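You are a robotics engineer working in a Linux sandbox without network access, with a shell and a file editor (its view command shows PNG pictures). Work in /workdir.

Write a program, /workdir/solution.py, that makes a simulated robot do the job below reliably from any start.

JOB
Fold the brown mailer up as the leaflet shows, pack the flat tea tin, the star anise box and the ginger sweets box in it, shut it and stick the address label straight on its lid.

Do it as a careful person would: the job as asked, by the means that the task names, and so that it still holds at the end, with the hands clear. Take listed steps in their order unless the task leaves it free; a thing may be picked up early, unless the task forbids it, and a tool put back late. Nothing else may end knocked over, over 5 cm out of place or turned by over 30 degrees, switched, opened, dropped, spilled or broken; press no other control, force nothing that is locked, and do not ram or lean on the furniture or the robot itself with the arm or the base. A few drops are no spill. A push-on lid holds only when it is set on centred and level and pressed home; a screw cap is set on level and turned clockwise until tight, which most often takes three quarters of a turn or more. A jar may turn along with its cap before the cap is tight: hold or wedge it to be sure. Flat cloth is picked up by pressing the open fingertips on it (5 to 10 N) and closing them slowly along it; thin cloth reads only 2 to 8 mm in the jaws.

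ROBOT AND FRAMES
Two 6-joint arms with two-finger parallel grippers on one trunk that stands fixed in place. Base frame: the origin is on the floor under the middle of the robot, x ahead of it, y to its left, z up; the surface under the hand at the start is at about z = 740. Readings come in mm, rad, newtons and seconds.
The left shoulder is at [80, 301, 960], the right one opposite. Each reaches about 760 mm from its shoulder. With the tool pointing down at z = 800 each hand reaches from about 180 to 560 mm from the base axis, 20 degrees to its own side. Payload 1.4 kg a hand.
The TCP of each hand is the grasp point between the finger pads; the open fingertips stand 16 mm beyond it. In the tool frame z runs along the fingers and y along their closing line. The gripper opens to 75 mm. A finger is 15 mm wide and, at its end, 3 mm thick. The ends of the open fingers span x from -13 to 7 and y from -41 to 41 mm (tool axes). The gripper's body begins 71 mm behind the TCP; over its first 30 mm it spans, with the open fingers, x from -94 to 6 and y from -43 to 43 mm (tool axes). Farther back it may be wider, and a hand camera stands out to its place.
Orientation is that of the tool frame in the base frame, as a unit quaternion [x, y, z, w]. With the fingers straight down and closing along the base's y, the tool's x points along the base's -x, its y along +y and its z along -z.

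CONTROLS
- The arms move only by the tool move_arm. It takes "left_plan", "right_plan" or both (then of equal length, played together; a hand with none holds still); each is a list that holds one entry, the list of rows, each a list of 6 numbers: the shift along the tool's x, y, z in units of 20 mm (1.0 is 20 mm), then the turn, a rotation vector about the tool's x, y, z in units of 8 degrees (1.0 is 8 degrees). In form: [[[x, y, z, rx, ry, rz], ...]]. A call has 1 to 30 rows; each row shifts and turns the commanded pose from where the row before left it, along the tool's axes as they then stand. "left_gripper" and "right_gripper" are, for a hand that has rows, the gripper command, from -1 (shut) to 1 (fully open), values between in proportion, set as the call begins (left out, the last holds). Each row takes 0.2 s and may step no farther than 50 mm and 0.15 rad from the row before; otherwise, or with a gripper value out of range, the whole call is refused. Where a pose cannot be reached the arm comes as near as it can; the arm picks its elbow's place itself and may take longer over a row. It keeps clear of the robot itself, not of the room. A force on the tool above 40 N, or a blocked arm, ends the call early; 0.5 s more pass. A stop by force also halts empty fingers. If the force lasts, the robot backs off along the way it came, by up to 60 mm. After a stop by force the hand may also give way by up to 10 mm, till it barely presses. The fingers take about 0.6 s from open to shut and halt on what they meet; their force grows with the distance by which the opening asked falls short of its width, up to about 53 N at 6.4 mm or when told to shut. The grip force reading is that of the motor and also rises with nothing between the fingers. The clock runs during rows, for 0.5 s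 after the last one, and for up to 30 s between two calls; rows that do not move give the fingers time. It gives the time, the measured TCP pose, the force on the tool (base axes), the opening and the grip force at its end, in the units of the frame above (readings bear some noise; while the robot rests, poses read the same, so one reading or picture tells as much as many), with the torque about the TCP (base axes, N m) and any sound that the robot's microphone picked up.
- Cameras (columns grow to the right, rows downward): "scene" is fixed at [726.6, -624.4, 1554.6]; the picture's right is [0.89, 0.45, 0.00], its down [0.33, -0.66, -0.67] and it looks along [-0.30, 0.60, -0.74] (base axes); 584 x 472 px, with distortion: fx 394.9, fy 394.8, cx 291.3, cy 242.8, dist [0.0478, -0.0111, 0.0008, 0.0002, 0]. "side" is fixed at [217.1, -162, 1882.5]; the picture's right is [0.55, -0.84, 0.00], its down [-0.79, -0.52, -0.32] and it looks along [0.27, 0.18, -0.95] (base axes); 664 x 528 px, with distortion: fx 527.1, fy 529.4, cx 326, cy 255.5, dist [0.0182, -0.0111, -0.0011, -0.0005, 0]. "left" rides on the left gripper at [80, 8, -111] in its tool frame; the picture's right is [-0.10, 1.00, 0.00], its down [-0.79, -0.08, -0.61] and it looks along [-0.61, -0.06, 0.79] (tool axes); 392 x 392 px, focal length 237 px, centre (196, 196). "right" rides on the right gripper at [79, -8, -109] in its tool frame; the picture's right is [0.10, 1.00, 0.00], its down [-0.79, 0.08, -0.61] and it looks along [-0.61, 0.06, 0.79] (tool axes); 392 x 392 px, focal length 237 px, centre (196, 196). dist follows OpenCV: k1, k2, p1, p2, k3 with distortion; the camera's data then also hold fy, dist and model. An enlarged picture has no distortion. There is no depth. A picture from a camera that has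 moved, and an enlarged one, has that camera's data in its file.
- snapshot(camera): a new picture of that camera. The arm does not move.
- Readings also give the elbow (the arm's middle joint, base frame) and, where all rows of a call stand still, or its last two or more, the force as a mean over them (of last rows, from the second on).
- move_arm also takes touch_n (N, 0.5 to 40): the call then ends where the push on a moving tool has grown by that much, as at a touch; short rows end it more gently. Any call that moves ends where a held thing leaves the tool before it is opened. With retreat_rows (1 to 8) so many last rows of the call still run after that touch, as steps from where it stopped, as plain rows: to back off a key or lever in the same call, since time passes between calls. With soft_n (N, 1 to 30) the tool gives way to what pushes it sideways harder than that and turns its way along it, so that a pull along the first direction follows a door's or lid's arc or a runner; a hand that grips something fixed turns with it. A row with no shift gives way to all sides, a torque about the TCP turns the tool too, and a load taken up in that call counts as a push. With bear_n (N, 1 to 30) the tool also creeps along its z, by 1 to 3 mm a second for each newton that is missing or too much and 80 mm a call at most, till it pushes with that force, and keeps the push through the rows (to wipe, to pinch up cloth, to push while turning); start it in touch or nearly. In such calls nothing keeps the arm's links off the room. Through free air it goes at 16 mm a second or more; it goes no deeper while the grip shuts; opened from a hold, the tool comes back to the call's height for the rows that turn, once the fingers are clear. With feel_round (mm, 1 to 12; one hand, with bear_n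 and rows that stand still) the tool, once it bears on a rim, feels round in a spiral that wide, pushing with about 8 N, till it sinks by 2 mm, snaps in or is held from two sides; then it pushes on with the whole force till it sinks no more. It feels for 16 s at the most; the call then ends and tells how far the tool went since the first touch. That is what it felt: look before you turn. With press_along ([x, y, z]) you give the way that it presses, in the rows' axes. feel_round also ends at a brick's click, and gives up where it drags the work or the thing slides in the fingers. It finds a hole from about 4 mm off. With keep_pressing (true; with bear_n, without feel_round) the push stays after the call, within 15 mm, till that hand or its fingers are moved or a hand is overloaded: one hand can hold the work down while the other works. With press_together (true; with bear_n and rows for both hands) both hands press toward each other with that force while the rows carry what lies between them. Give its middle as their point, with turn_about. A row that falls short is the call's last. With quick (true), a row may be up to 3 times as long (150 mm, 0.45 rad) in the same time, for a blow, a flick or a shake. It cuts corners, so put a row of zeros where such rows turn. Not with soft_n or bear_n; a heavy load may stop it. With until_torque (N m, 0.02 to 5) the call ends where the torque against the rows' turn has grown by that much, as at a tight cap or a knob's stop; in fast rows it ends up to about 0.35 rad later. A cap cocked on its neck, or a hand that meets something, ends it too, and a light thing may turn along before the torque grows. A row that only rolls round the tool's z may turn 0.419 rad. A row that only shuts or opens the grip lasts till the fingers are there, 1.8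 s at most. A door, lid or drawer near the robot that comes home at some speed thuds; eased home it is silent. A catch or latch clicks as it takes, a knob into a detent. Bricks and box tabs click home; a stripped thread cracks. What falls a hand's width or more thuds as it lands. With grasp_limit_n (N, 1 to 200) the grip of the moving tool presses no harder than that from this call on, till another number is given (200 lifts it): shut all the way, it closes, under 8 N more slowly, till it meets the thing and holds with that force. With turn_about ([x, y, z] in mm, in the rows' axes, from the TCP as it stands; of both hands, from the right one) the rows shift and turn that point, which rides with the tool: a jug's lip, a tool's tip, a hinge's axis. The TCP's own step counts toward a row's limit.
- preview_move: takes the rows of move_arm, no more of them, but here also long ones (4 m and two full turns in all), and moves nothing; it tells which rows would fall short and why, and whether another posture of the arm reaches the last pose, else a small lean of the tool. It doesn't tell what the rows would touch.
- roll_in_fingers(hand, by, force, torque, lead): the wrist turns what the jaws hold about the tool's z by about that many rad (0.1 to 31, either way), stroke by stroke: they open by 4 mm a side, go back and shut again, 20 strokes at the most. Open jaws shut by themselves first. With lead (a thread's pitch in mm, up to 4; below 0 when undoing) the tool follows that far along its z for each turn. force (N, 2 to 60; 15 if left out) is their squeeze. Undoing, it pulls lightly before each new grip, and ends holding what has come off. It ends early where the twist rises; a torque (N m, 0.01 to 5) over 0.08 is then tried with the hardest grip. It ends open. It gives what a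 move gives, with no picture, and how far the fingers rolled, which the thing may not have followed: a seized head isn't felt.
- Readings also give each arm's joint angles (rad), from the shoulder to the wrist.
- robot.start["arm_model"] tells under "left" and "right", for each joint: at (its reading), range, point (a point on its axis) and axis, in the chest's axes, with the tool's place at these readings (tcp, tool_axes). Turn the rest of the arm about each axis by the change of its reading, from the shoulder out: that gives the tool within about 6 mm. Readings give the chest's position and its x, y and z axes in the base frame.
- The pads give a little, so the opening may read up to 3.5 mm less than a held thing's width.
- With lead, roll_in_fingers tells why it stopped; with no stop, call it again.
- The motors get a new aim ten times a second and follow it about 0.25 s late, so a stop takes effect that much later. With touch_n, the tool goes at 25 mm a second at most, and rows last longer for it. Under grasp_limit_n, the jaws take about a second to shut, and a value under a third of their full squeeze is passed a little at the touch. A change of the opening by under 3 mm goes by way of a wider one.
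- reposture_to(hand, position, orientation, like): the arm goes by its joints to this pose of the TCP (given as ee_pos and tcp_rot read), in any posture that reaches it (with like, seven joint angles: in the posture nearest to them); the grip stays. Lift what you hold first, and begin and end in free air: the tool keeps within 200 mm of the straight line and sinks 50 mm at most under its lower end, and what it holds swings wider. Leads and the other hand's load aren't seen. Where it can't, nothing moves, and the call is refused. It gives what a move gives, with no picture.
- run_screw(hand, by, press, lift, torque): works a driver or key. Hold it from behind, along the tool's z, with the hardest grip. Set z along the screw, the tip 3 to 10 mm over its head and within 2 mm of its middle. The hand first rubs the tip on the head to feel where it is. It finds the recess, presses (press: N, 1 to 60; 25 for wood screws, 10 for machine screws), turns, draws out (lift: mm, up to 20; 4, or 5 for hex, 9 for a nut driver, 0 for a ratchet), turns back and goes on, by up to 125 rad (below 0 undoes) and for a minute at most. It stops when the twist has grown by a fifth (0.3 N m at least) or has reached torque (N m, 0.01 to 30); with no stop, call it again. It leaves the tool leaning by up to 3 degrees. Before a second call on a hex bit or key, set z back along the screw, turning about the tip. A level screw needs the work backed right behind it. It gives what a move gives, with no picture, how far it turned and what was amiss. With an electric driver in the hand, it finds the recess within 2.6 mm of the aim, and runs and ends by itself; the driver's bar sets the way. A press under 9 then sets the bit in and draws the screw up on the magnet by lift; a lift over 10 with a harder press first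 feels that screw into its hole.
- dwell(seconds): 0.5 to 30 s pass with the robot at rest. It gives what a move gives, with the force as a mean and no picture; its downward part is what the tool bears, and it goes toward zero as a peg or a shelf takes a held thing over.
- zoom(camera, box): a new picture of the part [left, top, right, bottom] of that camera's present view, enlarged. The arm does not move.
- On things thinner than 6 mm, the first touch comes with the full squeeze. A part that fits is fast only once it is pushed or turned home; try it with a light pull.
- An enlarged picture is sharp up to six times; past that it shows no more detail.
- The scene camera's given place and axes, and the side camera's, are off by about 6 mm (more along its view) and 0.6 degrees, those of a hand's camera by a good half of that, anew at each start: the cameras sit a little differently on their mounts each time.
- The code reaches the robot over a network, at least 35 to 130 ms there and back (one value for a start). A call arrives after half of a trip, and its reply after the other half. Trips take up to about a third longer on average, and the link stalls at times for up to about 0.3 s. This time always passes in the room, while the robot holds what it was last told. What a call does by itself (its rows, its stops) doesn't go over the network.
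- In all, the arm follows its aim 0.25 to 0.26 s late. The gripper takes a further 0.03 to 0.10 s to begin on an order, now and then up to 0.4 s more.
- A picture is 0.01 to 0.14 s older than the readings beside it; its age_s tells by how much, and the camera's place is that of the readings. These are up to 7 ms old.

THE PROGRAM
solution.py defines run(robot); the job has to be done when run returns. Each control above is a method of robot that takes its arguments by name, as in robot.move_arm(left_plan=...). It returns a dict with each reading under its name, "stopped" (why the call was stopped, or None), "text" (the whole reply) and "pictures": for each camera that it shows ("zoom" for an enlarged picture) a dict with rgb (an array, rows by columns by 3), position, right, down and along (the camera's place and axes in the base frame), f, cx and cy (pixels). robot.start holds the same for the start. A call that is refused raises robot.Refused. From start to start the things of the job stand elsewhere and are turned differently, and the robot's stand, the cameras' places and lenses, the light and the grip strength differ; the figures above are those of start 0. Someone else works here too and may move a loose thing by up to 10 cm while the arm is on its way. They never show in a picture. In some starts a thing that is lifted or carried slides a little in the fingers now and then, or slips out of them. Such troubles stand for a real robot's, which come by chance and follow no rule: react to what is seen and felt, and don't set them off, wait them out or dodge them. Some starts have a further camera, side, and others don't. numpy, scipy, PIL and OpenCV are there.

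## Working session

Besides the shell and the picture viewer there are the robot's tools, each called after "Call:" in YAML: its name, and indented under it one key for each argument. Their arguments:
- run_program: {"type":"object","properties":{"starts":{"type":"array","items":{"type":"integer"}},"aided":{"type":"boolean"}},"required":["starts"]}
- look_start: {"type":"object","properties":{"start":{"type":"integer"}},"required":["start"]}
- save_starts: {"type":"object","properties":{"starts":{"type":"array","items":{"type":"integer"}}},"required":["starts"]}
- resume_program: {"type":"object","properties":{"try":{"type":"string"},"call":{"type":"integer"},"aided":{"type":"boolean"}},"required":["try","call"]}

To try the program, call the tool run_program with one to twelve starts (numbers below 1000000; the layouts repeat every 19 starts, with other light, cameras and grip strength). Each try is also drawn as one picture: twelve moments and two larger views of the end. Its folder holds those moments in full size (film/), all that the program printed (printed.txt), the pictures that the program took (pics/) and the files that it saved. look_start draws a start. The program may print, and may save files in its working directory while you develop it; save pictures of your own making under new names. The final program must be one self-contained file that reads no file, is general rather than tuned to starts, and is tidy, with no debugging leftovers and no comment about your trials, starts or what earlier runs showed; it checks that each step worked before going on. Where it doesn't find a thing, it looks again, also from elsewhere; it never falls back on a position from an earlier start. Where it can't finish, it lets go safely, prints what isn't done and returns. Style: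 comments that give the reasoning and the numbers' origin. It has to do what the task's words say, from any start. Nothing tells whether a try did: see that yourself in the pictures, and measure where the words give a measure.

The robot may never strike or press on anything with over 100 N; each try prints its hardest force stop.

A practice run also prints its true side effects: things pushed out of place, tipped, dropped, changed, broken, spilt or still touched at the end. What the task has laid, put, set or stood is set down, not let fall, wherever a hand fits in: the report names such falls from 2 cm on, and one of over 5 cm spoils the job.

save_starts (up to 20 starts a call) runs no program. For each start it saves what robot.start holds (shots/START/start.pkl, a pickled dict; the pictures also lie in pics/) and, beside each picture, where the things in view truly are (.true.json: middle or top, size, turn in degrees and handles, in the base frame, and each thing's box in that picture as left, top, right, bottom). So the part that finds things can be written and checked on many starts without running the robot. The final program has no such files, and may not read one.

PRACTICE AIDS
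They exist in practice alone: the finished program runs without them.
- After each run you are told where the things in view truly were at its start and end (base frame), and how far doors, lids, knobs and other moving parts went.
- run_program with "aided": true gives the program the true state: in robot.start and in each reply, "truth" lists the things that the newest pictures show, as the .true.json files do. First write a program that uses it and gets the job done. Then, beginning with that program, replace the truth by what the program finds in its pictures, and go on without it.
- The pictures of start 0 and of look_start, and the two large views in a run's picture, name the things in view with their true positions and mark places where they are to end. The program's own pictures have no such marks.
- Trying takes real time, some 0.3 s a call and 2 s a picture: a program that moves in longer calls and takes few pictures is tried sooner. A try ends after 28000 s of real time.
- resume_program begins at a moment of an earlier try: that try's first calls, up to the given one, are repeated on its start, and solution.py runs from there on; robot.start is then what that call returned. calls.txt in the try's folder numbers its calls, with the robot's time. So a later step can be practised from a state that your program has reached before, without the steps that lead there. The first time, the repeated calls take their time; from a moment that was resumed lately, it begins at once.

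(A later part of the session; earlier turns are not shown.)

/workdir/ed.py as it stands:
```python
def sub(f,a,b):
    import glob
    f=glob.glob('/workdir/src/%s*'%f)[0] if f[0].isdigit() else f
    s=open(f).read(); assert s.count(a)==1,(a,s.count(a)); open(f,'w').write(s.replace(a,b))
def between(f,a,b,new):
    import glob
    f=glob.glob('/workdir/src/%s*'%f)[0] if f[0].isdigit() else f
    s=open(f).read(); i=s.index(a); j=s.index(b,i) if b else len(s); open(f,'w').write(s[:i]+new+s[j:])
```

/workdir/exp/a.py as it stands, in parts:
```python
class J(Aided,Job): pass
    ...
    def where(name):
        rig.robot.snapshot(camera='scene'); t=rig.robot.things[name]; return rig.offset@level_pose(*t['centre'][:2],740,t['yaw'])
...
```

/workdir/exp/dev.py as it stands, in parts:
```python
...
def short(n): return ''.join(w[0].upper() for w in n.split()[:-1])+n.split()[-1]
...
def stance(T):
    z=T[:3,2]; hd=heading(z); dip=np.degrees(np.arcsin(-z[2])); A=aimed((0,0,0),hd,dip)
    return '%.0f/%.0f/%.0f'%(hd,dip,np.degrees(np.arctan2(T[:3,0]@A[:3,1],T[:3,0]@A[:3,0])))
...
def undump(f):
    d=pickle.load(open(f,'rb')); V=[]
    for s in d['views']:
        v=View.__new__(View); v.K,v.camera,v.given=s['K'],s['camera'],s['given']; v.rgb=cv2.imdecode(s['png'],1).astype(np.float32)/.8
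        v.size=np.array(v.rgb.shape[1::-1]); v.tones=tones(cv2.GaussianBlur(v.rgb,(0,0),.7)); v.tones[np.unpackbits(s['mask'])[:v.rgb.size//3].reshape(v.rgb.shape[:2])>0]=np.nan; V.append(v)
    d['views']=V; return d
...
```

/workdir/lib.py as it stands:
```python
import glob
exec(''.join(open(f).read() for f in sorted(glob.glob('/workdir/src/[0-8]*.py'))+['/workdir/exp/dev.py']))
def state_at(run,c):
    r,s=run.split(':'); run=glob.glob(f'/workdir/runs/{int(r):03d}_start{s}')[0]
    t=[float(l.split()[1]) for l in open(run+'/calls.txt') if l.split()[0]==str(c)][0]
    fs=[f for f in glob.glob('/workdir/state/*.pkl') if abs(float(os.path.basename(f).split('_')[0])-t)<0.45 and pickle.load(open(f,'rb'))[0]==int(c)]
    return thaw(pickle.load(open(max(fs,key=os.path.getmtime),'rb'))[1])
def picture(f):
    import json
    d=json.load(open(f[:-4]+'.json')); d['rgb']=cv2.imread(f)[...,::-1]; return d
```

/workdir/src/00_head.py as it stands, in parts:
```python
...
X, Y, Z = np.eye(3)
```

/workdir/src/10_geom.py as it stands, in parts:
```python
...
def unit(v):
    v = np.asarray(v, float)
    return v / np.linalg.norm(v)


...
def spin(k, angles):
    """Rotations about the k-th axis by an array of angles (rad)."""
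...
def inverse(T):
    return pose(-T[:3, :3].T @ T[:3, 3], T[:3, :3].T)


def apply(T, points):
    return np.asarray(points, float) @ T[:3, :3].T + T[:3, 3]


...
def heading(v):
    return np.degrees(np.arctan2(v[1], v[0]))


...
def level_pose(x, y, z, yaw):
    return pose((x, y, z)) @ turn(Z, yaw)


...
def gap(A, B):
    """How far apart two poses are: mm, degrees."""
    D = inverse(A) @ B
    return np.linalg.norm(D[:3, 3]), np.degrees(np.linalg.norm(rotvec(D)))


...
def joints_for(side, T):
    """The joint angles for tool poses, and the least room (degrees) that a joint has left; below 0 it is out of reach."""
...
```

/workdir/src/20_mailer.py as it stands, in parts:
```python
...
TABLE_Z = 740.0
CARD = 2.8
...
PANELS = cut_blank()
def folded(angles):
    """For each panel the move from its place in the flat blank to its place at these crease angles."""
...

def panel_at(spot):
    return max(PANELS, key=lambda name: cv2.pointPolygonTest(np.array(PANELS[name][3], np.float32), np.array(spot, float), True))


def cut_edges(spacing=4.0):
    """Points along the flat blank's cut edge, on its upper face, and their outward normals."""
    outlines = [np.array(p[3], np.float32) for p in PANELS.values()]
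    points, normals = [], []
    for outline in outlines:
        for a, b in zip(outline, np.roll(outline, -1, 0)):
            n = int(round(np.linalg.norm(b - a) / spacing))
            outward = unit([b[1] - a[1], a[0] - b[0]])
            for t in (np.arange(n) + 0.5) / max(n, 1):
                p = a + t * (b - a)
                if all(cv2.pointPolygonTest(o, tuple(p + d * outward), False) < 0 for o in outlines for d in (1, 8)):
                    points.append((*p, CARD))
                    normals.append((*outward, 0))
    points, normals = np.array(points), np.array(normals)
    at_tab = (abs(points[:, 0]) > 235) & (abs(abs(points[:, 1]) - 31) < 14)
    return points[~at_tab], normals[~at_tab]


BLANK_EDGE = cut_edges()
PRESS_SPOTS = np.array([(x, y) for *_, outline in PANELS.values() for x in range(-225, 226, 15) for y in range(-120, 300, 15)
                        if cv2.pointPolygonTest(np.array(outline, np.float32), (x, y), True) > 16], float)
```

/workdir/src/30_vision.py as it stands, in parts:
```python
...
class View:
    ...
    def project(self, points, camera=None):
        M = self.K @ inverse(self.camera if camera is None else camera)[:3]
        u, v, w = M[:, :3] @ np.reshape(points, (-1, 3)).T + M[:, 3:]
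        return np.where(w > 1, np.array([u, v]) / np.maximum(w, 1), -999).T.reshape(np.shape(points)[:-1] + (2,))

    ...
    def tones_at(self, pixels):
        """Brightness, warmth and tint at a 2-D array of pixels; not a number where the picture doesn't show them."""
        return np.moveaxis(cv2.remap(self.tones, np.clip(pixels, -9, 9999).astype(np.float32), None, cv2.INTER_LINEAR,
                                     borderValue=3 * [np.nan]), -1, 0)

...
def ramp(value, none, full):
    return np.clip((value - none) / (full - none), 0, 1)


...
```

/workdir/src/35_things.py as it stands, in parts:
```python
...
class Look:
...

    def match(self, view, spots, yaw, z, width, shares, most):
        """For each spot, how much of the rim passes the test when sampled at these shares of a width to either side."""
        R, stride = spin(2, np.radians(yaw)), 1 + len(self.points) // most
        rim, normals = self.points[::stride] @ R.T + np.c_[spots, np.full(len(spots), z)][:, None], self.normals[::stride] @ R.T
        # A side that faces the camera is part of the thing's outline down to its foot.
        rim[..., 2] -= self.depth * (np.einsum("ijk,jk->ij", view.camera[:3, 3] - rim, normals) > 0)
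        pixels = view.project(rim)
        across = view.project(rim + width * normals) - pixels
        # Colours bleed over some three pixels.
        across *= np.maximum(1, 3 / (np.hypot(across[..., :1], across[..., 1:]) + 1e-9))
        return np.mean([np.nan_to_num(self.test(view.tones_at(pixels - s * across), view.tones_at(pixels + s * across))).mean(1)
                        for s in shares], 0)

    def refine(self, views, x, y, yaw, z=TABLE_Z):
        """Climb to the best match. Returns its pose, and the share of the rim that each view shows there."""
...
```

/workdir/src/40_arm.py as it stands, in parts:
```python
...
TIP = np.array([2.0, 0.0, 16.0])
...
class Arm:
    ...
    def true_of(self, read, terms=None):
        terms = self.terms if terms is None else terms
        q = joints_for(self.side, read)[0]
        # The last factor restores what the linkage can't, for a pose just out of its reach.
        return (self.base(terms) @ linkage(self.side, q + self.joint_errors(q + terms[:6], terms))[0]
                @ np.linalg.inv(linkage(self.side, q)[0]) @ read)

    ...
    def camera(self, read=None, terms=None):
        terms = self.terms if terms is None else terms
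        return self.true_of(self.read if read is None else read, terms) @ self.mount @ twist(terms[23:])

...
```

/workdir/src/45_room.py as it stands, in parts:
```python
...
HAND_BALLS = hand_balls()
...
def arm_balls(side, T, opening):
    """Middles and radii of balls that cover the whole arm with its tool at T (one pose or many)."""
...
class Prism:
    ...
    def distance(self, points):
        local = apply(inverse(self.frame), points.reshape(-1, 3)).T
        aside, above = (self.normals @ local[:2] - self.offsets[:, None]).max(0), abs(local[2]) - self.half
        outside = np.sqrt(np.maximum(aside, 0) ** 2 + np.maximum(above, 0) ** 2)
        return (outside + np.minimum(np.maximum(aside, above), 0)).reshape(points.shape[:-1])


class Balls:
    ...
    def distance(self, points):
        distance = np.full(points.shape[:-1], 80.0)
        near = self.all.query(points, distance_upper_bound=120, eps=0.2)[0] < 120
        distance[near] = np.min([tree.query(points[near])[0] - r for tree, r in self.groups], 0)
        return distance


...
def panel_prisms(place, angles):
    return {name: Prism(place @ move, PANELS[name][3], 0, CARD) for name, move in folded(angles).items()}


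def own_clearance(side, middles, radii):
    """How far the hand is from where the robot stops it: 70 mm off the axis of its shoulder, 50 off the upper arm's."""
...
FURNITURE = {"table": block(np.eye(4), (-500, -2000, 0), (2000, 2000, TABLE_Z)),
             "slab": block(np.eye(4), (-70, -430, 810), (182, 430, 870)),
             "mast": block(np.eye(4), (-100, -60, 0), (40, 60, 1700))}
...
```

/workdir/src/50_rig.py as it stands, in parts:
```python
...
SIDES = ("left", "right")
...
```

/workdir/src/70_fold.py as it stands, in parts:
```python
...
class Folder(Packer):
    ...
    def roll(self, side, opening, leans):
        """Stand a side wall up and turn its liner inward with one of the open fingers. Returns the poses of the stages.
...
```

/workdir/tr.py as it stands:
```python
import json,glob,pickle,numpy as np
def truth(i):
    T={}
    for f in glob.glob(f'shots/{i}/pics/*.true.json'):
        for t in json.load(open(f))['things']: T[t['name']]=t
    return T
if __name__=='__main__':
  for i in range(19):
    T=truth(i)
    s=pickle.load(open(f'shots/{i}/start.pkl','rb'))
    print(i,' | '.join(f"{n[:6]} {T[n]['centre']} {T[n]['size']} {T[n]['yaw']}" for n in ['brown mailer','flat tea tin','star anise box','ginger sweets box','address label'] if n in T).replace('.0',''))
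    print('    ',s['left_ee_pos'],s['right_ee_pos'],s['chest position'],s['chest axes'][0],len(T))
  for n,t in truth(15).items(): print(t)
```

View /workdir/v/s1.png

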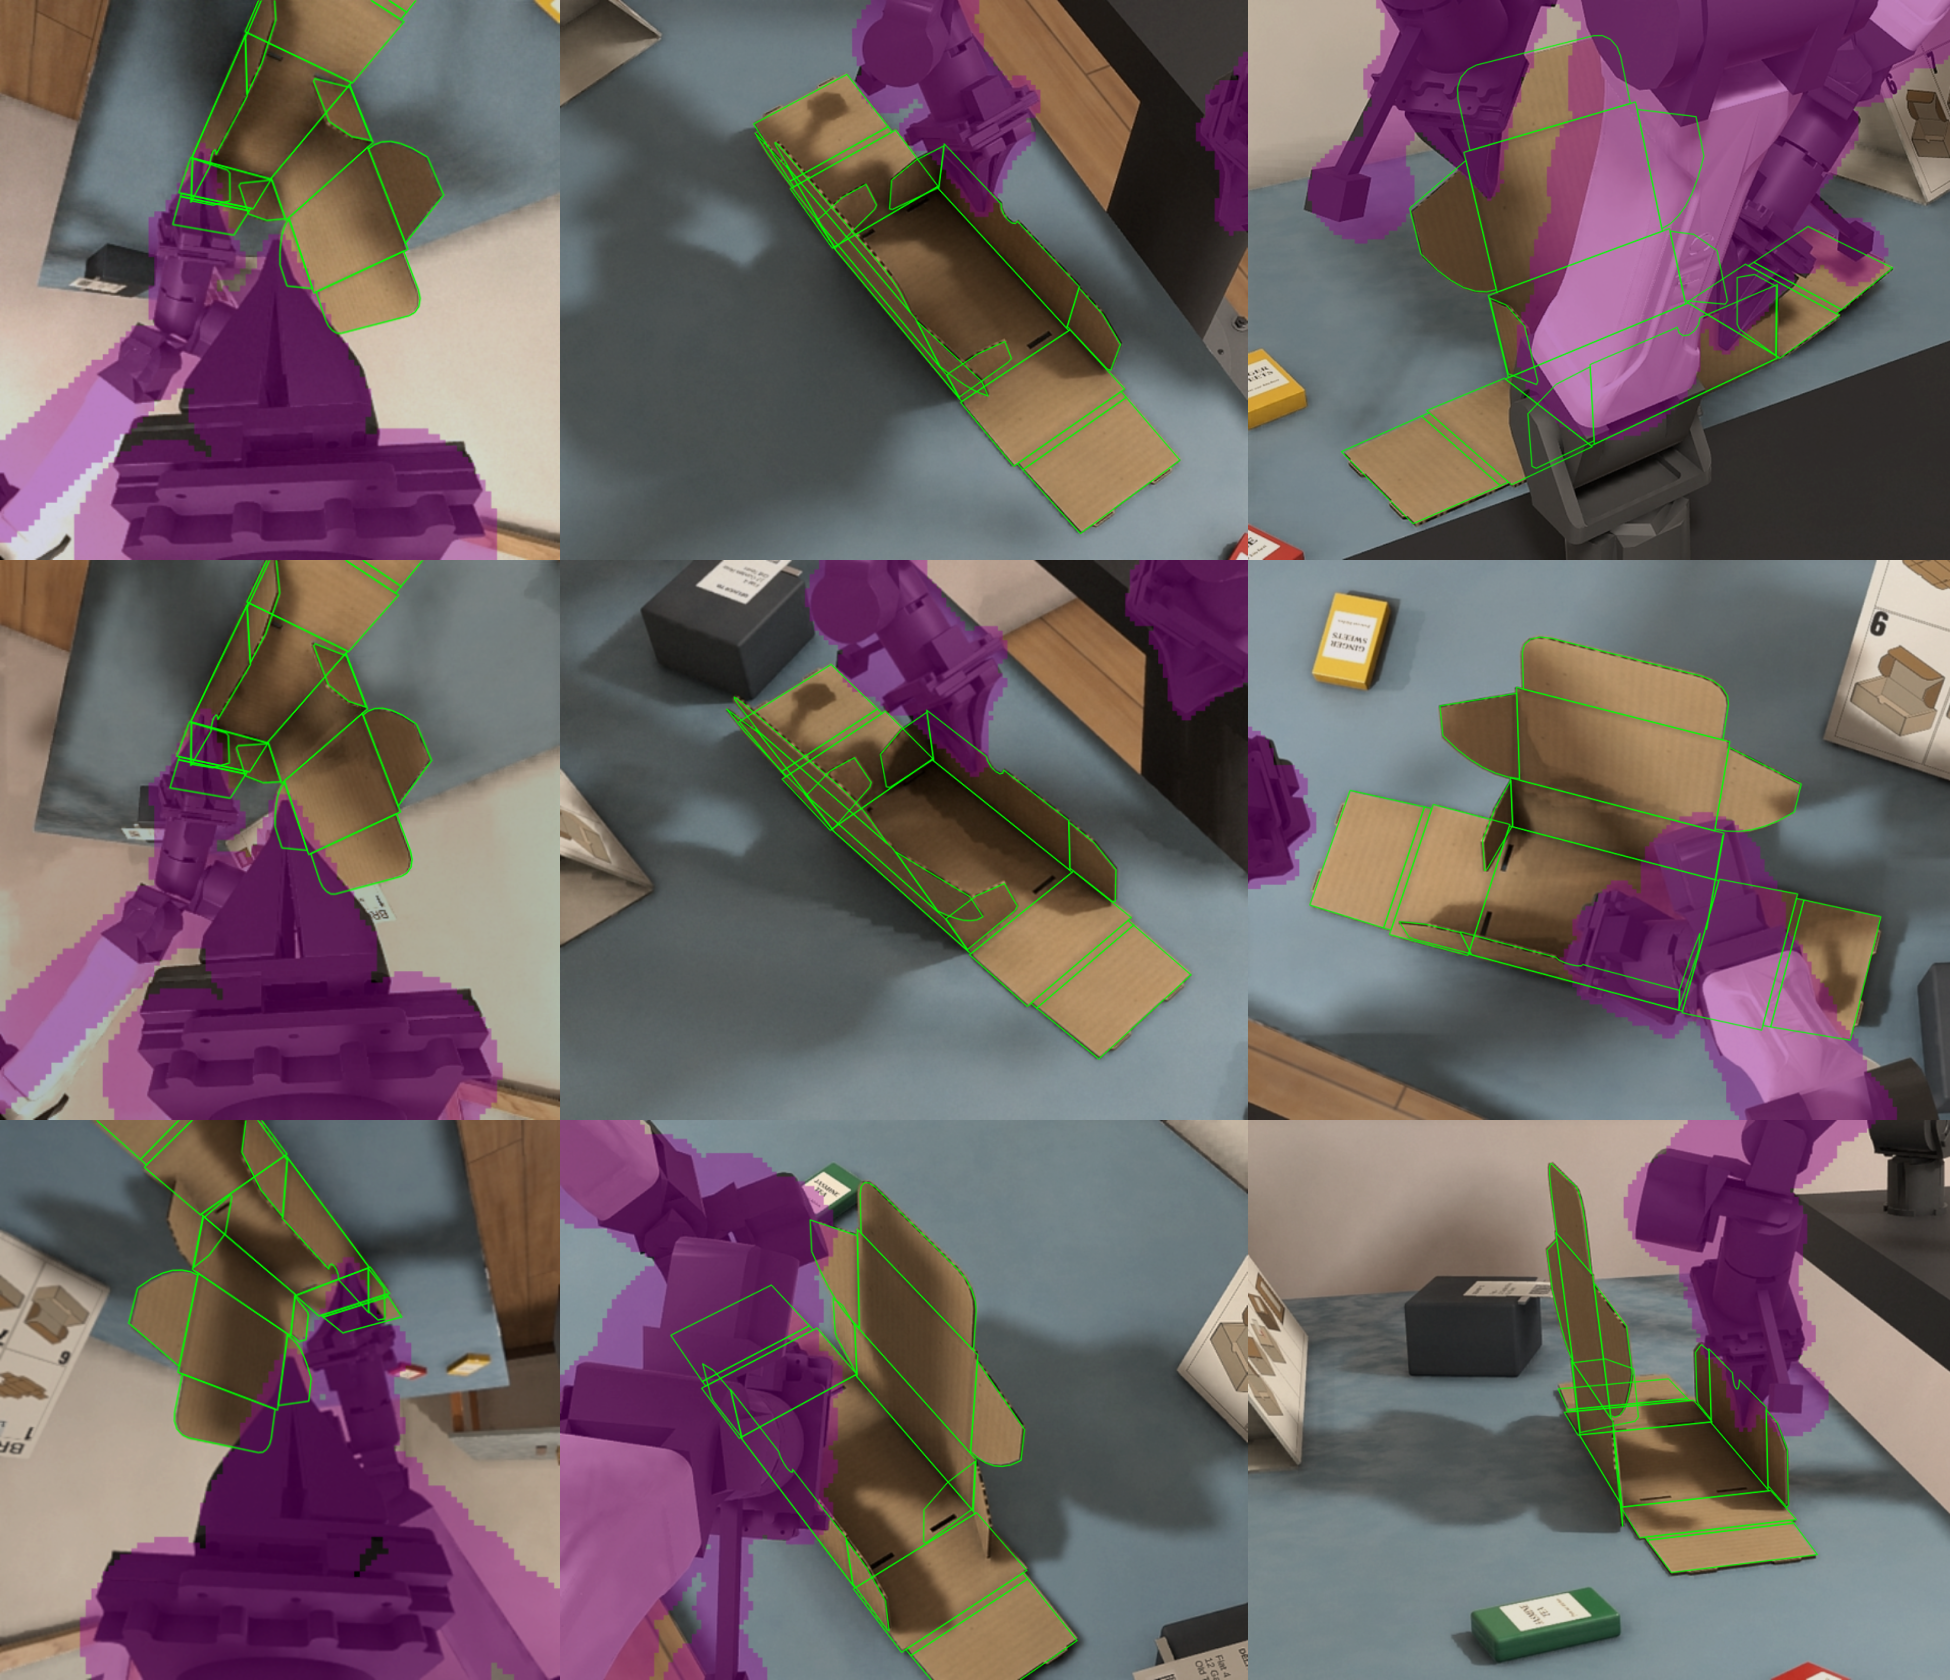

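```bash
cd /workdir; cp -r src /tmp/src_052; cat ed.py; cat > /tmp/e.py <<'E'
from ed import *
between('20','def cut_edges','BLANK_EDGE = ','''def panel_rims(spacing):
    """Points along all the panels' outlines in the flat blank, their outward normals and their panels' numbers."""
    rims = []
    for k, (*_, outline) in enumerate(PANELS.values()):
        corners = np.c_[outline, np.zeros(len(outline))]
        for a, b in zip(corners, np.roll(corners, -1, 0)):
            n = int(round(np.linalg.norm(b - a) / spacing))
            rims += [(a + (i + 0.5) / n * (b - a), unit(np.cross(b - a, Z)), k) for i in range(n)]
    return [np.array(column) for column in zip(*rims)]


def cut_edges():
    """Points along the flat blank's cut edge, on its upper face, and their outward normals."""
    points, normals, _ = panel_rims(4.0)
    free = np.all([depth_in(name, p + d * n) < 0 for name in PANELS for d in (1, 8) for p, n in [(points, normals)]], 0)
    at_tab = (abs(points[:, 0]) > 235) & (abs(abs(points[:, 1]) - 31) < 14)
    return points[free & ~at_tab] + CARD * Z, normals[free & ~at_tab]


''')
sub('20','''    free = np.all([depth_in(name, p + d * n) < 0 for name in PANELS for d in (1, 8) for p, n in [(points, normals)]], 0)
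''','''    free = np.array([max(depth_in(name, p + d * n) for name in PANELS for d in (1, 8)) < 0 for p, n in zip(points, normals)])
''')
between('20','def panel_at','def panel_rims','''def depth_in(panel, spot):
    return cv2.pointPolygonTest(np.array(PANELS[panel][3], np.float32), (float(spot[0]), float(spot[1])), True)


def panel_at(spot):
    return max(PANELS, key=lambda name: depth_in(name, spot))


''')
between('20','PRESS_SPOTS = ',None,'''PRESS_SPOTS = np.array([(x, y) for name in PANELS for x in range(-225, 226, 15) for y in range(-120, 300, 15)
                        if depth_in(name, (x, y)) > 16], float)
''')
E
PYTHONPATH=. python3 /tmp/e.py
cat > src/47_track.py <<'E'


# ---------------------------------------------------------------- following the mailer in pictures

RIM_POINTS, RIM_NORMALS, RIM_PANELS = panel_rims(7.0)
FLAT_PANELS = list(panel_prisms(np.eye(4), {}).values())
# Colours are judged so many pixels to either side of an edge.
BESIDE = 4


def panel_frames(place, angles):
    return place @ np.array(list(folded(angles).values()))


def laid(spot, angles, lying):
    """The mailer's place if this panel lies on the table as it would with the flat blank at spot (x, y, yaw)."""
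    return level_pose(spot[0], spot[1], TABLE_Z, spot[2]) @ inverse(folded(angles)[lying])


class Edges:
    """The points on the mailer's edges that a view should show. Some are on its outline, the others have card behind them."""

    def __init__(self, view, frames):
        self.view, self.panels, eye = view, RIM_PANELS, view.camera[:3, 3]
        back = np.linalg.inv(frames)
        eyes = back[:, :3] @ (*eye, 1) - CARD / 2 * Z
        self.local = np.c_[RIM_POINTS[:, :2], CARD * (eyes[RIM_PANELS, 2] > 0), np.ones(len(RIM_POINTS))]
        points, axes = self.points(frames), frames[RIM_PANELS, :3, :3]
        outward = np.einsum("ijk,ik->ij", axes, RIM_NORMALS)
        across = np.cross(np.cross(axes[..., 2], outward), points - eye)
        across *= np.sign(np.sum(across * outward, 1, keepdims=True)) / np.linalg.norm(across, axis=1, keepdims=True)
        beside = across * BESIDE / view.K[0, 0] * ((points - eye) @ view.camera[:3, 2:3])
        probes = np.stack([points - beside, points + beside, points])
        hits, heights = [], []
        for panel, B, e in zip(FLAT_PANELS, back, eyes):
            rays = apply(B, probes) - CARD / 2 * Z - e
            far = -e[2] / (rays[:2, :, 2:] + 1e-9)
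            hits.append((far[..., 0] > 0) & (((e[:2] + far * rays[:2, :, :2]) @ panel.normals.T - panel.offsets).max(2) < 1))
            heights.append((rays[2, :, 2] + e[2]) * np.sign(e[2]))
        (inner, outer), heights = np.swapaxes(hits, 0, 1), np.array(heights)
        flush = (heights < 5) & (abs(frames[:, :3, 2] @ axes[..., 2].T) > 0.85)
        pixels = view.project(points)
        keep = inner.any(0) & ~((inner | outer) & (heights < -3) | outer & flush).any(0) & np.isfinite(view.tones_at(pixels[None])[0, 0])
        self.local, self.panels, self.pixels, self.normals = self.local[keep], RIM_PANELS[keep], pixels[keep], across[keep]
        self.outline = ~outer.any(0)[keep]
        along = view.project((points + 7 * np.cross(axes[..., 2], outward))[keep]) - self.pixels
        length = np.linalg.norm(along, axis=1) + 1e-9
        self.across = np.c_[along[:, 1], -along[:, 0]] / length[:, None]
        self.across *= np.sign(np.sum(self.across * (view.project(probes[1, keep]) - self.pixels), 1, keepdims=True))
        self.weights = np.minimum(length / 4, 1) * np.where(self.outline, 1, 0.6)

    def points(self, frames):
        return np.einsum("ijk,ik->ij", frames[self.panels, :3], self.local)

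    def find(self, reach):
        """For each point how many pixels off the likeliest edge lies, and how clear and near it is (0 to 1).

        Also gives the sum of the evidence for this state of the mailer.
        """
        if not len(self.pixels):
            return np.zeros(0), np.zeros(0), 0.0
        pad = 2 * BESIDE
        offsets = np.arange(-2 * reach - pad, 2 * reach + pad + 1) * 0.5
        lines = self.pixels[:, None] + self.across[:, None] * offsets[:, None]
        light, warmth, tint = np.mean([self.view.tones_at(lines + s * self.across[:, None, ::-1] * (1, -1)) for s in (-2, 0, 2)], 0)
        inner, outer = warmth[:, :-2 * pad], warmth[:, 2 * pad:]

        def rise(signal):
            return signal[:, pad + 2:2 - pad] - signal[:, pad - 2:-2 - pad]

        # Toward the table the brown falls off; toward the pale wall the light grows.
        step = np.where(outer < 0.1, -rise(np.exp(light + warmth / 2) - 0.8 * np.exp(light - warmth / 2)) / 100, rise(light))
        step = np.nan_to_num(np.where(self.outline[:, None], step, abs(rise(light))))
        peaks = step >= ndimage.maximum_filter1d(step, 5, axis=1, mode="constant", cval=9)
        on_card = ramp(inner, 0.25, 0.4) * ramp(abs(tint[:, :-2 * pad] - 0.06), 0.2, 0.12)
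        clear = np.where(self.outline[:, None], ramp(inner - outer, 0.12, 0.3) * ramp(step, 0.01, 0.04), ramp(step, 0.03, 0.14) * (outer > 0.25))
        clear = np.nan_to_num(clear * on_card) * peaks * np.exp(-2 * (offsets[pad:-pad] / reach) ** 2)
        best = np.argmax(clear * abs(step) ** 0.3, 1)
        a, b, c = (step[np.arange(len(best)), np.clip(best + k, 0, 4 * reach)] for k in (-1, 0, 1))
        shown = np.isfinite(inner + outer)[:, 2 * reach]
        evidence = clear.max(1) - shown * np.where(self.outline, 0.35, 0.25) - (inner[:, 2 * reach] < 0)
        return offsets[best + pad] + 0.25 * (c - a) / np.maximum(2 * b - a - c, 1e-6) * (clear.max(1) > 0), clear.max(1), self.weights @ evidence


class Outline(Look):
    """The look of the mailer at these crease angles, for views that see it near this spot."""

    def __init__(self, spot, angles, lying):
        self.frames, self.rims = panel_frames(laid(spot, angles, lying), angles), {}
        self.back = inverse(laid(spot, {}, "floor"))
        super().__init__(*BLANK_EDGE, 0, card_edge, 14)

    def rim(self, view):
        if view not in self.rims:
            edges = Edges(view, self.frames)
            points, normals = apply(self.back, edges.points(self.frames)), edges.normals @ self.back[:3, :3].T
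            self.rims[view] = (points[edges.outline], normals[edges.outline]) if edges.outline.sum() > 15 else (Z[None], 0 * Z[None])
        return self.rims[view]


def evidence(views, spot, angles, lying, reach=4):
    frames = panel_frames(laid(spot, angles, lying), angles)
    return sum(Edges(view, frames).find(reach)[2] for view in views)


def polish(views, spot, angles, lying, reaches):
    """Fit the mailer's spot and all its angles to the edges nearby. Returns them, and the share of its outline that was found."""
    names = list(angles)
    first = np.r_[spot, list(angles.values()), np.zeros(2 * len(views))]
    # How far each may stray; the last are shifts of whole pictures, for what their cameras' poses are off.
    spread = np.r_[20, 20, 10, [1 if "rim" in name else 4 for name in names], 2 * len(views) * [0.4]]

    def frames_at(x):
        bent = dict(zip(names, x[3:]))
        return panel_frames(laid(x[:3], bent, lying), bent)

    x = first
    for reach in reaches:
        seen = [Edges(view, frames_at(x)) for view in views]
        found = [edges.find(reach) for edges in seen]

        def misfit(x):
            frames, offs = frames_at(x), [(x - first) / spread]
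            for edges, (shifts, clear, _), slip in zip(seen, found, x[3 + len(names):].reshape(-1, 2)):
                off = np.sum((edges.view.project(edges.points(frames)) + slip - edges.pixels) * edges.across, 1) - shifts
                # Far-off edges pull less and less (Cauchy's loss).
                offs.append(np.sign(off) * np.sqrt(0.5 * edges.weights ** 2 * clear * np.log1p((4 * off / reach) ** 2)) * max(reach / 4, 1))
            return np.concatenate(offs)

        x = least_squares(misfit, x, x_scale=spread, max_nfev=5).x
    shown = sum(edges.weights @ edges.outline for edges in seen)
    share = sum(edges.weights @ (edges.outline * clear) for edges, (_, clear, _) in zip(seen, found)) / (shown + 20)
    return x[:3], dict(zip(names, x[3:])), share


def track(views, spot, angles, lying, unsure):
    """The mailer's spot and angles from a guess at them; those named as unsure may be far off."""
    angles = dict(angles)
    T = Outline(spot, angles, lying).refine(views, *spot)[0]
    spot = (*T[:2, 3], heading(T[:3, 0]))
    for name in ["back"] * (angles["back"] > 30 and "back" not in unsure) + list(unsure):
        guess = angles[name]
        tried = guess + np.arange(-guess - 15 if name in unsure else -22, 25, 1.5 if name in ("back", lying) else 3)
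        scores = [evidence(views, spot, {**angles, name: a}, lying) + 3 * np.exp(-((a - guess) / 14) ** 2) for a in tried]
        angles[name] = tried[np.argmax(scores)]
        note("scan", name, tried, scores)
    return polish(views, spot, angles, lying, (10, 6, 4, 3))
E
cat > /tmp/e.py <<'E'
from ed import *
sub('35','''    def match(self''','''    def rim(self, view):
        return self.points, self.normals

    def match(self''')
sub('35','''        R, stride = spin(2, np.radians(yaw)), 1 + len(self.points) // most
        rim, normals = self.points[::stride] @ R.T + np.c_[spots, np.full(len(spots), z)][:, None], self.normals[::stride] @ R.T
''','''        points, normals = self.rim(view)
        R, stride = spin(2, np.radians(yaw)), 1 + len(points) // most
        rim, normals = points[::stride] @ R.T + np.c_[spots, np.full(len(spots), z)][:, None], normals[::stride] @ R.T
''')
E
PYTHONPATH=. python3 /tmp/e.py
cat > tt.py <<'E'
"""tt.py [-h|-s] files: tracker on dumps; -h hand cams only, -s hand + scene"""
import sys,os; os.environ['OMP_NUM_THREADS']='1'
exec(open('/workdir/lib.py').read()); cv2.setNumThreads(1)
mode=[a for a in sys.argv[1:] if a[0]=='-']; SC={}
def note(l,*a):
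    if l=='scan': SC[a[0]]=a[1:]
def usable(d):
    V=d['views']; V=[v for v,h in zip(V,SIDES) if h not in d['holding']]+V[2:2 if '-h' in mode else 3 if '-s' in mode else 9]
    return V
if __name__=='__main__':
  E=[]
  for f in sys.argv[1:]:
    if f[0]=='-': continue
    d=undump(f); V=usable(d)
    if d['who']=='fold_back' or len(d['holding'])==2 or (d['tilt'] or 0)>2: continue
    P,A=d['prior']; t0=time.time(); SC.clear()
    spot,ang,sh=track(V,(*P[:2,3],heading(P[:3,0])),A,'floor',list(d['expected']))
    D=inverse(d['place'])@laid(spot,{},'floor'); e=np.r_[D[:2,3],heading(D[:3,0])]; E.append(e)
    bad=' '.join(f"{short(n)}={ang[n]:.0f}/{d['angles'][n]:.0f}{'' if n in d['fresh'] else '?'}" for n in ang if abs(ang[n]-d['angles'][n])>(3.5 if 'ear' not in n else 8) or (n in d['expected'] and '-q' not in mode))
    if '-q' not in mode or bad or abs(e).max()>2.5 or sh<.55: print(f[13:-9],d['who'][:6],'prior %.0f/%.0f'%gap(P,d['place']),'err',e,'sh %.2f'%sh,bad,'%.0fs'%(time.time()-t0),flush=True)
  print(len(E),'rms',np.sqrt(np.mean(np.square(E),0)),'mean',np.mean(E,0))
E
python3 tt.py looks/231737-8606*look.pkl > /tmp/o1 2>&1 & python3 tt.py looks/231738-1048*look.pkl -q >/tmp/o2 2>&1; wait; cat /tmp/o1 /tmp/o2
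```

```text
def sub(f,a,b):
    import glob
    f=glob.glob('/workdir/src/%s*'%f)[0] if f[0].isdigit() else f
    s=open(f).read(); assert s.count(a)==1,(a,s.count(a)); open(f,'w').write(s.replace(a,b))
def between(f,a,b,new):
    import glob
    f=glob.glob('/workdir/src/%s*'%f)[0] if f[0].isdigit() else f
    s=open(f).read(); i=s.index(a); j=s.index(b,i) if b else len(s); open(f,'w').write(s[:i]+new+s[j:])
8606_0084 get_be prior 0/0 err [-0.1  0.2 -0. ] sh 0.92  1s
8606_0139 drag prior 22/7 err [-0.1 -0.  -0.1] sh 0.90  1s
8606_0156 drag prior 6/3 err [-0.  -0.1  0. ] sh 0.92  1s
8606_0168 lift_w prior 0/0 err [ 0.3  0.2 -0. ] sh 0.89 Lwing=9/9 2s
8606_0195 crease prior 4/2 err [0.2 0.1 0. ] sh 0.83 back=46/46 3s
8606_0207 crease prior 0/0 err [-0.2  0.3  0.1] sh 0.83 front=53/54 3s
8606_0220 crease prior 2/1 err [0.2 0.2 0.1] sh 0.80 front=85/86 4s
8606_0234 crease prior 3/1 err [-0.1  0.3 -0. ] sh 0.66 back=87/87 LBear=-1/-26? 4s
8606_0244 grip_f prior 3/0 err [-0.2  0.2 -0.1] sh 0.73 front=89/90 3s
8606_0254 crease prior 1/0 err [-0.2  0.2 -0. ] sh 0.74 RBear=84/83 4s
8606_0264 crease prior 3/0 err [-0.2  0.2  0. ] sh 0.75 RFear=86/84 3s
8606_0269 carry prior 2/0 err [ 0.2 -0.1 -0. ] sh 0.72 Rwall=13/14? 3s
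8606_0279 grip_f prior 1/0 err [0.2 0.2 0.1] sh 0.71 front=89/90 3s
8606_0289 crease prior 2/0 err [ 0.7  0.2 -0. ] sh 0.71 LBear=84/84 3s
8606_0299 crease prior 3/0 err [ 0.3  0.3 -0.1] sh 0.70 LFear=88/88 3s
8606_0304 carry prior 3/0 err [0.  0.3 0. ] sh 0.69 Lwall=13/14? 3s
8606_0314 crease prior 1/0 err [ 1.   0.4 -0.1] sh 0.64 Lwall=40/44? 3s
8606_0323 crease prior 1/0 err [ 0.4 -0.1 -0. ] sh 0.63 back=87/88 4s
8606_0361 carry prior 1/0 err [-0.2  0.5 -0.1] sh 0.75  2s
8606_0370 crease prior 0/0 err [ 1.   0.3 -0.1] sh 0.75 Rwall=39/44? 2s
8606_0410 carry prior 1/0 err [ 1.6  0.4 -0.1] sh 0.72  2s
8606_0417 fold_r prior 0/0 err [ 0.2  0.6 -0.1] sh 0.73  3s
8606_0458 pack_g prior 0/0 err [0.5 1.  0.2] sh 0.74  3s
8606_0466 grip_f prior 1/0 err [1.4 0.6 0.2] sh 0.71 front=88/90 3s
8606_0476 crease prior 1/0 err [0.7 0.4 0. ] sh 0.69 lid=0/-4? Rwing=90/83? 3s
8606_0486 grip_f prior 1/0 err [-0.5  0.2 -0.1] sh 0.64 front=89/90 3s
8606_0498 crease prior 1/1 err [0.3 0.5 0.1] sh 0.67 lid=2/-4? Lwing=81/83? 3s
8606_0505 shut prior 0/0 err [ 0.4  0.4 -0.2] sh 0.70  2s
8606_0518 bend_f prior 3/0 err [0.  0.4 0. ] sh 0.74 flap=41/41 3s
8606_0544 tuck prior 5/0 err [ 0.9 -0.1 -0.3] sh 0.73 lid=86/90? flap=87/90? Lrim=80/87 Lliner=99/92 Lwing=80/89 5s
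8606_0571 stick_ prior 2/0 err [ 0.9  0.2 -0. ] sh 0.76  3s
31 rms [0.6 0.4 0.1] mean [ 0.3  0.3 -0. ]
1048_0245 crease prior 3/1 err [ 0.1 -0.4  0. ] sh 0.74 LBear=-9/-24? 3s
1048_0255 grip_f prior 1/1 err [-0.1 -0.9 -0. ] sh 0.73 LBear=-22/-10 4s
1048_0265 crease prior 2/0 err [-0.2 -0.7 -0. ] sh 0.75 flap=-4/0? 4s
1048_0290 grip_f prior 1/0 err [ 0.3 -0.6  0.2] sh 0.68 lid=5/1 Rwing=4/0 3s
1048_0300 crease prior 2/0 err [ 0.7 -0.7  0.1] sh 0.73 lid=5/1 3s
1048_0310 crease prior 4/0 err [ 0.7 -0.7  0.1] sh 0.74 lid=6/1 Rwing=4/0? 3s
1048_0380 crease prior 0/0 err [ 0.8 -0.8  0.2] sh 0.69 Rwall=40/44? 3s
1048_0493 grip_f prior 0/0 err [-0.5 -0.7 -0.1] sh 0.59 Rwall=86/90 2s
1048_0504 crease prior 1/0 err [-0.2 -1.   0. ] sh 0.61 Rwall=86/90 3s
1048_0550 tuck prior 154/14 err [ 15.3 137.8 -19.7] sh 0.01 back=105/91? lid=73/35 flap=21/40 6s
31 rms [ 2.8 24.8  3.5] mean [ 0.6  3.9 -0.6]
```

```bash
cd /workdir; python3 tt.py looks/231737-8606*look.pkl looks/231738-1048*look.pkl -q -h > /tmp/o1 2>&1 & python3 tt.py looks/231737-{1446,2754,3252}*look.pkl -q -h >/tmp/o2 2>&1; wait; cat /tmp/o1 /tmp/o2 | cut -c1-150
```

```text
8606_0234 crease prior 3/1 err [-0.4 -0.4 -0.2] sh 0.70 RBear=-0/-12 LBear=-7/-26? 1s
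8606_0244 grip_f prior 3/0 err [-0.7 -0.2  0.1] sh 0.72 LBear=-26/-12 1s
8606_0314 crease prior 1/0 err [ 1.2 -1.  -0.5] sh 0.74 front=93/90 Lwall=39/44? 1s
8606_0370 crease prior 0/0 err [ 0.6 -0.8  0.3] sh 0.73 Rwall=39/44? 1s
8606_0466 grip_f prior 1/0 err [1.3 0.1 0.2] sh 0.71 front=95/90 1s
8606_0476 crease prior 1/0 err [ 0.3 -0.4  0.3] sh 0.69 Rwing=89/83? 1s
8606_0486 grip_f prior 1/0 err [-0.7  0.  -0.1] sh 0.67 Rwing=83/88 1s
8606_0544 tuck prior 5/0 err [-0.2 -0.7 -0.3] sh 0.76 flap=86/90? Lrim=80/87 Lliner=99/92 Lwing=80/89 3s
1048_0245 crease prior 3/1 err [-2.1  0.3 -0.3] sh 0.72 RBear=0/-10 LBear=-6/-24? 1s
1048_0255 grip_f prior 1/1 err [-1.7 -0.9 -0.1] sh 0.74 LBear=-23/-10 1s
1048_0380 crease prior 0/0 err [ 0.4 -0.5  0.4] sh 0.73 Rwall=40/44? 1s
1048_0483 crease prior 2/1 err [-1.2  0.4  0.2] sh 0.74 Rwing=90/83? 1s
1048_0493 grip_f prior 0/0 err [-1.4  0.1 -0.3] sh 0.68 Rwing=83/88 1s
1048_0504 crease prior 1/0 err [-0.7 -0.4  0.1] sh 0.69 Lwing=87/83? 1s
1048_0550 tuck prior 154/14 err [ 20.5 131.  -18.6] sh 0.02 back=103/91? lid=76/35 flap=31/40 2s
62 rms [ 2.8 16.6  2.4] mean [ 0.1  2.  -0.3]
1446_0205 crease prior 5/3 err [ 0.5 -2.8 -0.4] sh 0.68  1s
1446_0244 crease prior 3/1 err [ 0.3 -1.7 -0.3] sh 0.74 RBear=-1/-10 LBear=-7/-22? 1s
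1446_0254 grip_f prior 2/0 err [-1.2 -0.7  0.2] sh 0.70 front=94/90 LBear=-22/-10 1s
1446_0264 crease prior 1/0 err [-0.5 -0.8  0. ] sh 0.78 front=93/90 1s
1446_0289 grip_f prior 0/0 err [-0.2 -0.9  0.1] sh 0.73 front=94/90 1s
1446_0380 crease prior 1/0 err [-1.1 -0.4  0.5] sh 0.71 Rwall=40/44? 1s
1446_0484 crease prior 2/1 err [ 0.  -0.   0.5] sh 0.71 lid=-2/-6? Rwing=91/83? 1s
1446_0494 grip_f prior 0/0 err [-1.4 -0.1  0.1] sh 0.63 Rwing=83/91 1s
1446_0550 tuck prior 38/1 err [-1.1 -0.9 -0.1] sh 0.55 lid=101/56 flap=58/38 Lwing=83/88 2s
2754_0213 crease prior 0/0 err [-1.1  2.5  0. ] sh 0.74  1s
2754_0240 crease prior 3/1 err [ 0.4  0.6 -0.1] sh 0.76 LBear=-7/-21? 1s
2754_0250 grip_f prior 2/0 err [-1.3 -0.9  0.1] sh 0.75 LBear=-21/-8 1s
2754_0305 crease prior 3/0 err [ 2.8  0.3 -0.2] sh 0.73  1s
3252_0160 drag prior 44/21 err [4.1 8.3 4.5] sh 0.28  1s
3252_0298 crease prior 6/2 err [-1.   0.3 -0.4] sh 0.71 front=85/81 RBear=0/-10 LBear=-8/-24? 1s
3252_0308 grip_f prior 1/0 err [-1.1 -0.5  0.2] sh 0.75 LBear=-23/-10 1s
3252_0318 crease prior 5/0 err [-1.8 -1.3  0.5] sh 0.75 RBear=21/83? 1s
3252_0328 crease prior 8/1 err [-0.8 -0.   0.3] sh 0.67 RBear=82/23? 1s
3252_0343 grip_f prior 0/0 err [-1.3  1.3  0.1] sh 0.71 front=94/90 1s
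3252_0353 crease prior 5/1 err [1.  1.1 0.5] sh 0.69 Rwall=10/4 LBear=3/83? 1s
3252_0363 crease prior 9/2 err [-1.   1.1  0.2] sh 0.59 LBear=83/6? 1s
76 rms [1.1 1.5 0.6] mean [-0.2 -0.   0.1]
```

```bash
cd /workdir; cat dry.py dry2.py; cat > /tmp/a.py <<'E'
exec(open('lib.py').read())
for c in (86,88,90,91,93,439,442,444,446):
    try: G=state_at('52:39',c)['things']['flat tea tin']; print(c,G[:2,3],'%.0f'%heading(G[:3,0]))
    except Exception as e: pass
for c in (185,186,192,193,194):
    st=state_at('52:47',c); a=st['arms']['right']
    for nm,T in (('read',a.read),('aim',a.aim)):
        m,r=arm_balls('right',T,0); d=FURNITURE['slab'].distance(m)-r; i=d.argmin()
        print(c,nm,apply(T,TIP),stance(T),np.degrees(joints_for('right',T)[0]),'slab %.0f'%d[i],m[i],i-len(HAND_BALLS),'own %.0f'%own_clearance('right',m,r),'true slab %.0f'%(FURNITURE['slab'].distance(arm_balls('right',a.true_of(T),0)[0])-r).min())
E
python3 /tmp/a.py
```

```text
"""dry.py RUN[:START] CALL : run solution.py against ideal kinematics from a saved state"""
import sys,re
exec(open('solution.py').read()); DRY=True
t=[float(l.split()[1]) for l in open(glob.glob(f'runs/{int(sys.argv[1].split(":")[0]):03d}_*'+('t'+sys.argv[1].split(":")[1] if ':' in sys.argv[1] else ''))[0]+'/calls.txt') if l.split()[0]==sys.argv[2]][0]
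fs=[f for f in glob.glob('state/*.pkl') if abs(float(os.path.basename(f).split('_')[0])-t)<0.45 and pickle.load(open(f,'rb'))[0]==int(sys.argv[2])]
n,st=pickle.load(open(max(fs,key=os.path.getmtime),'rb')); st=thaw(st)
class Mock:
    class Refused(Exception): pass
    def __init__(s):
        s.T={h:st['arms'][h].read for h in SIDES}; s.op={h:st['arms'][h].opening for h in SIDES}; s.t=t; s.n=n
        s.truth=st['last_reply'].get('truth',[]); s.start=s.reply(); s.T={h:st['arms'][h].aim for h in SIDES}
    def reply(s):
        r={'time':s.t,'text':'click','stopped':None,'truth':s.truth,'pictures':{}}
        for h in SIDES: r.update({h+'_ee_pos':s.T[h][:3,3],h+'_tcp_rot':Rotation.from_matrix(s.T[h][:3,:3]).as_quat(),h+'_opening':s.op[h],h+'_force':[0,0,0]})
        return r
    def move_arm(s,**k):
        s.n+=1; w={}
        for i in range(len((k.get('left_plan') or k['right_plan'])[0])):
            for h in SIDES:
                if h+'_plan' in k:
                    r=np.array(k[h+'_plan'][0][i]); assert np.linalg.norm(r[:3])<2.5 and np.linalg.norm(r[3:])<1.074,r
                    s.T[h]=s.T[h]@twist(np.r_[r[:3]*20,np.radians(r[3:]*8)])
                    if h+'_gripper' in k: s.op[h]=round((k[h+'_gripper']+1)*37.5,1)
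                    v=joints_for(h,s.T[h])[1]
                    if v<0: w[h+' room']=min(w.get(h+' room',0),round(v,1))
            s.t+=.2
        if w: print(f'  !! #{s.n}',{a:float(b) for a,b in w.items()})
        s.t+=.6; return s.reply()
    def reposture_to(s,**k): s.n+=1; return s.reply()
    def dwell(s,seconds): s.n+=1; s.t+=seconds; return s.reply()
    def zoom(s,**k): s.n+=1; return {}
t0=time.time(); m=Mock(); run(m); print('dry ok: %d calls, %.0f s, cpu %.0f'%(m.n-n,m.t-t,time.time()-t0))
"""dry2.py layouts... : whole pipeline on ideal kinematics"""
import sys,json
from tr import truth as tt
exec(open('solution.py').read()); DRY=True
if os.environ.get('WP'): WORK_PLACE=level_pose(*eval(os.environ['WP']))
src=open('dry.py').read(); exec(src[src.index('class Mock'):src.index('t0=time')])
LEAF={0:(700,-219,-84),1:(593,-330,-110),2:(714,-268,-85),3:(579,-457,-72),4:(649,-294,-83),5:(602,-430,-89),6:(670,-439,-101),7:(720,-267,-96),8:(709,-424,-96),9:(769,-390,-91),10:(700,-300,-90),11:(662,-321,-88),12:(652,-221,-87),13:(599,-290,-109),14:(694,-366,-104),15:(662,-330,-90),16:(673,-579,-78),17:(633,-380,-98),18:(706,-161,-91)}
class D(J):
    def spot_good(s,name,near,reach):
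        if reach==30: s.things[name]=near
        return True
    def holds(s,name): return True
    def on_table(s,p): return (p[...,0]>270)&(p[...,1]<680)
    def spot_label(s,side,near,reach): s.aim_camera(side,near[:3,3],near[:3,3]+215*Z+95*unit((ARM_BASE[side]-near[:3,3])*(1,1,0))); return near
    def draw_near(s,name): a=s.things[name]; J.draw_near(s,name); print('    drew',name[:4],fmt(a[:2,3]),'->',fmt(s.things[name][:2,3]))
    def transfer(s,name,*a): J.transfer(s,name,*a); print('    moved',name[:4],fmt(s.things[name][:2,3])) if a[1]==50 else 0
    def drag(s,g): print('    drag',fmt(g[:2,3]),int(heading(g[:3,0]))); J.drag(s,g)
for i in map(int,sys.argv[3:]):
    st0=pickle.load(open(f'shots/{i}/start.pkl','rb')); T=tt(i)
    m=Mock.__new__(Mock); m.t=0; m.n=0; m.truth=[]; m.start=st0; m.op={h:75 for h in SIDES}
    RIG=rig=D(m); m.T={h:rig.arms[h].aim for h in SIDES}; m.last=st0; m.hook=lambda:0
    lp=lambda n:level_pose(*T[n]['centre'][:2],740,T[n]['yaw'])
    rig.place=lp('brown mailer') if sys.argv[1]=='lay_out' else WORK_PLACE; rig.angles=dict.fromkeys(list(PANELS)[1:],0.)
    rig.things={**{n:lp(n) if sys.argv[1]=='lay_out' else level_pose(330+110*k,480,740,110) for k,n in enumerate(GOODS)},'feeder':lp('address label'),'leaflet':level_pose(*LEAF[i][:2],740,LEAF[i][2])}
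    if sys.argv[1]=='stick_label': rig.angles=dict.fromkeys(rig.angles,90.)
    QUIET.update(['under','path','lag','pry']); 
    if os.environ.get('V'): QUIET.remove('path')
    print('== layout',i,fmt(rig.place[:2,3]),T['brown mailer']['yaw']); t0=time.time()
    try:
        rig.park('right','left')
        for s in STEPS[STEPS.index(sys.argv[1]):STEPS.index(sys.argv[2])+1]: getattr(rig,s)()
    except Trouble as e: print('    TROUBLE',e,[f.name for f in traceback.extract_tb(e.__traceback__)][1:])
    print('    %d calls %.0f s cpu %.0f'%(m.n,m.t,time.time()-t0))
86 [291.4 560. ] 46
88 [315.8 529.3] 74
90 [312.9 527.7] 73
91 [314.8 531.2] 74
93 [315.4 529.4] 73
439 [601.4 380.9] 99
446 [605.9 363.7] 98
185 read [312.4 102.7 778.7] 46/49/-92 [ 54.4  32.5 127.3 -20.3  -5.2 -94.1] slab -8 [197.3  94.8 873. ] -1 own 272 true slab 23
185 aim [312.1 102.  781.1] 46/49/-92 [ 54.5  31.9 127.6 -20.3  -5.4 -94.3] slab -8 [196.8  94.3 875.1] -1 own 271 true slab 22
186 read [313.6 118.3 761.3] 47/49/-92 [ 55.6  37.6 123.9 -22.3  -5.9 -94.8] slab -8 [198.3 109.6 855.3] -1 own 280 true slab 25
186 aim [313.6 118.3 761.3] 47/49/-92 [ 55.6  37.6 123.9 -22.3  -5.9 -94.8] slab -8 [198.3 109.6 855.3] -1 own 280 true slab 25
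192 read [313.8 118.  761.3] 46/49/-92 [ 55.6  37.6 124.  -22.3  -6.  -94.9] slab -8 [198.3 109.6 855.2] -1 own 280 true slab 25
192 aim [313.6 118.3 761.3] 47/49/-92 [ 55.6  37.6 123.9 -22.3  -5.9 -94.8] slab -8 [198.3 109.6 855.3] -1 own 280 true slab 25
193 read [312.8 117.1 762.3] 46/49/-92 [ 55.7  37.2 123.9 -21.3  -6.  -94.9] slab -8 [197.8 109.3 856.8] -1 own 280 true slab 24
193 aim [312.8 117.1 762.3] 46/49/-92 [ 55.7  37.2 123.9 -21.3  -6.  -94.9] slab -8 [197.8 109.3 856.8] -1 own 280 true slab 24
194 read [312.9 117.1 762.4] 46/49/-92 [ 55.7  37.2 124.  -21.6  -6.2 -95.1] slab -8 [197.6 109.5 856.7] -1 own 280 true slab 24
194 aim [312.9 117.1 762.4] 46/49/-92 [ 55.7  37.2 124.  -21.6  -6.2 -95.1] slab -8 [197.6 109.5 856.7] -1 own 280 true slab 24
```

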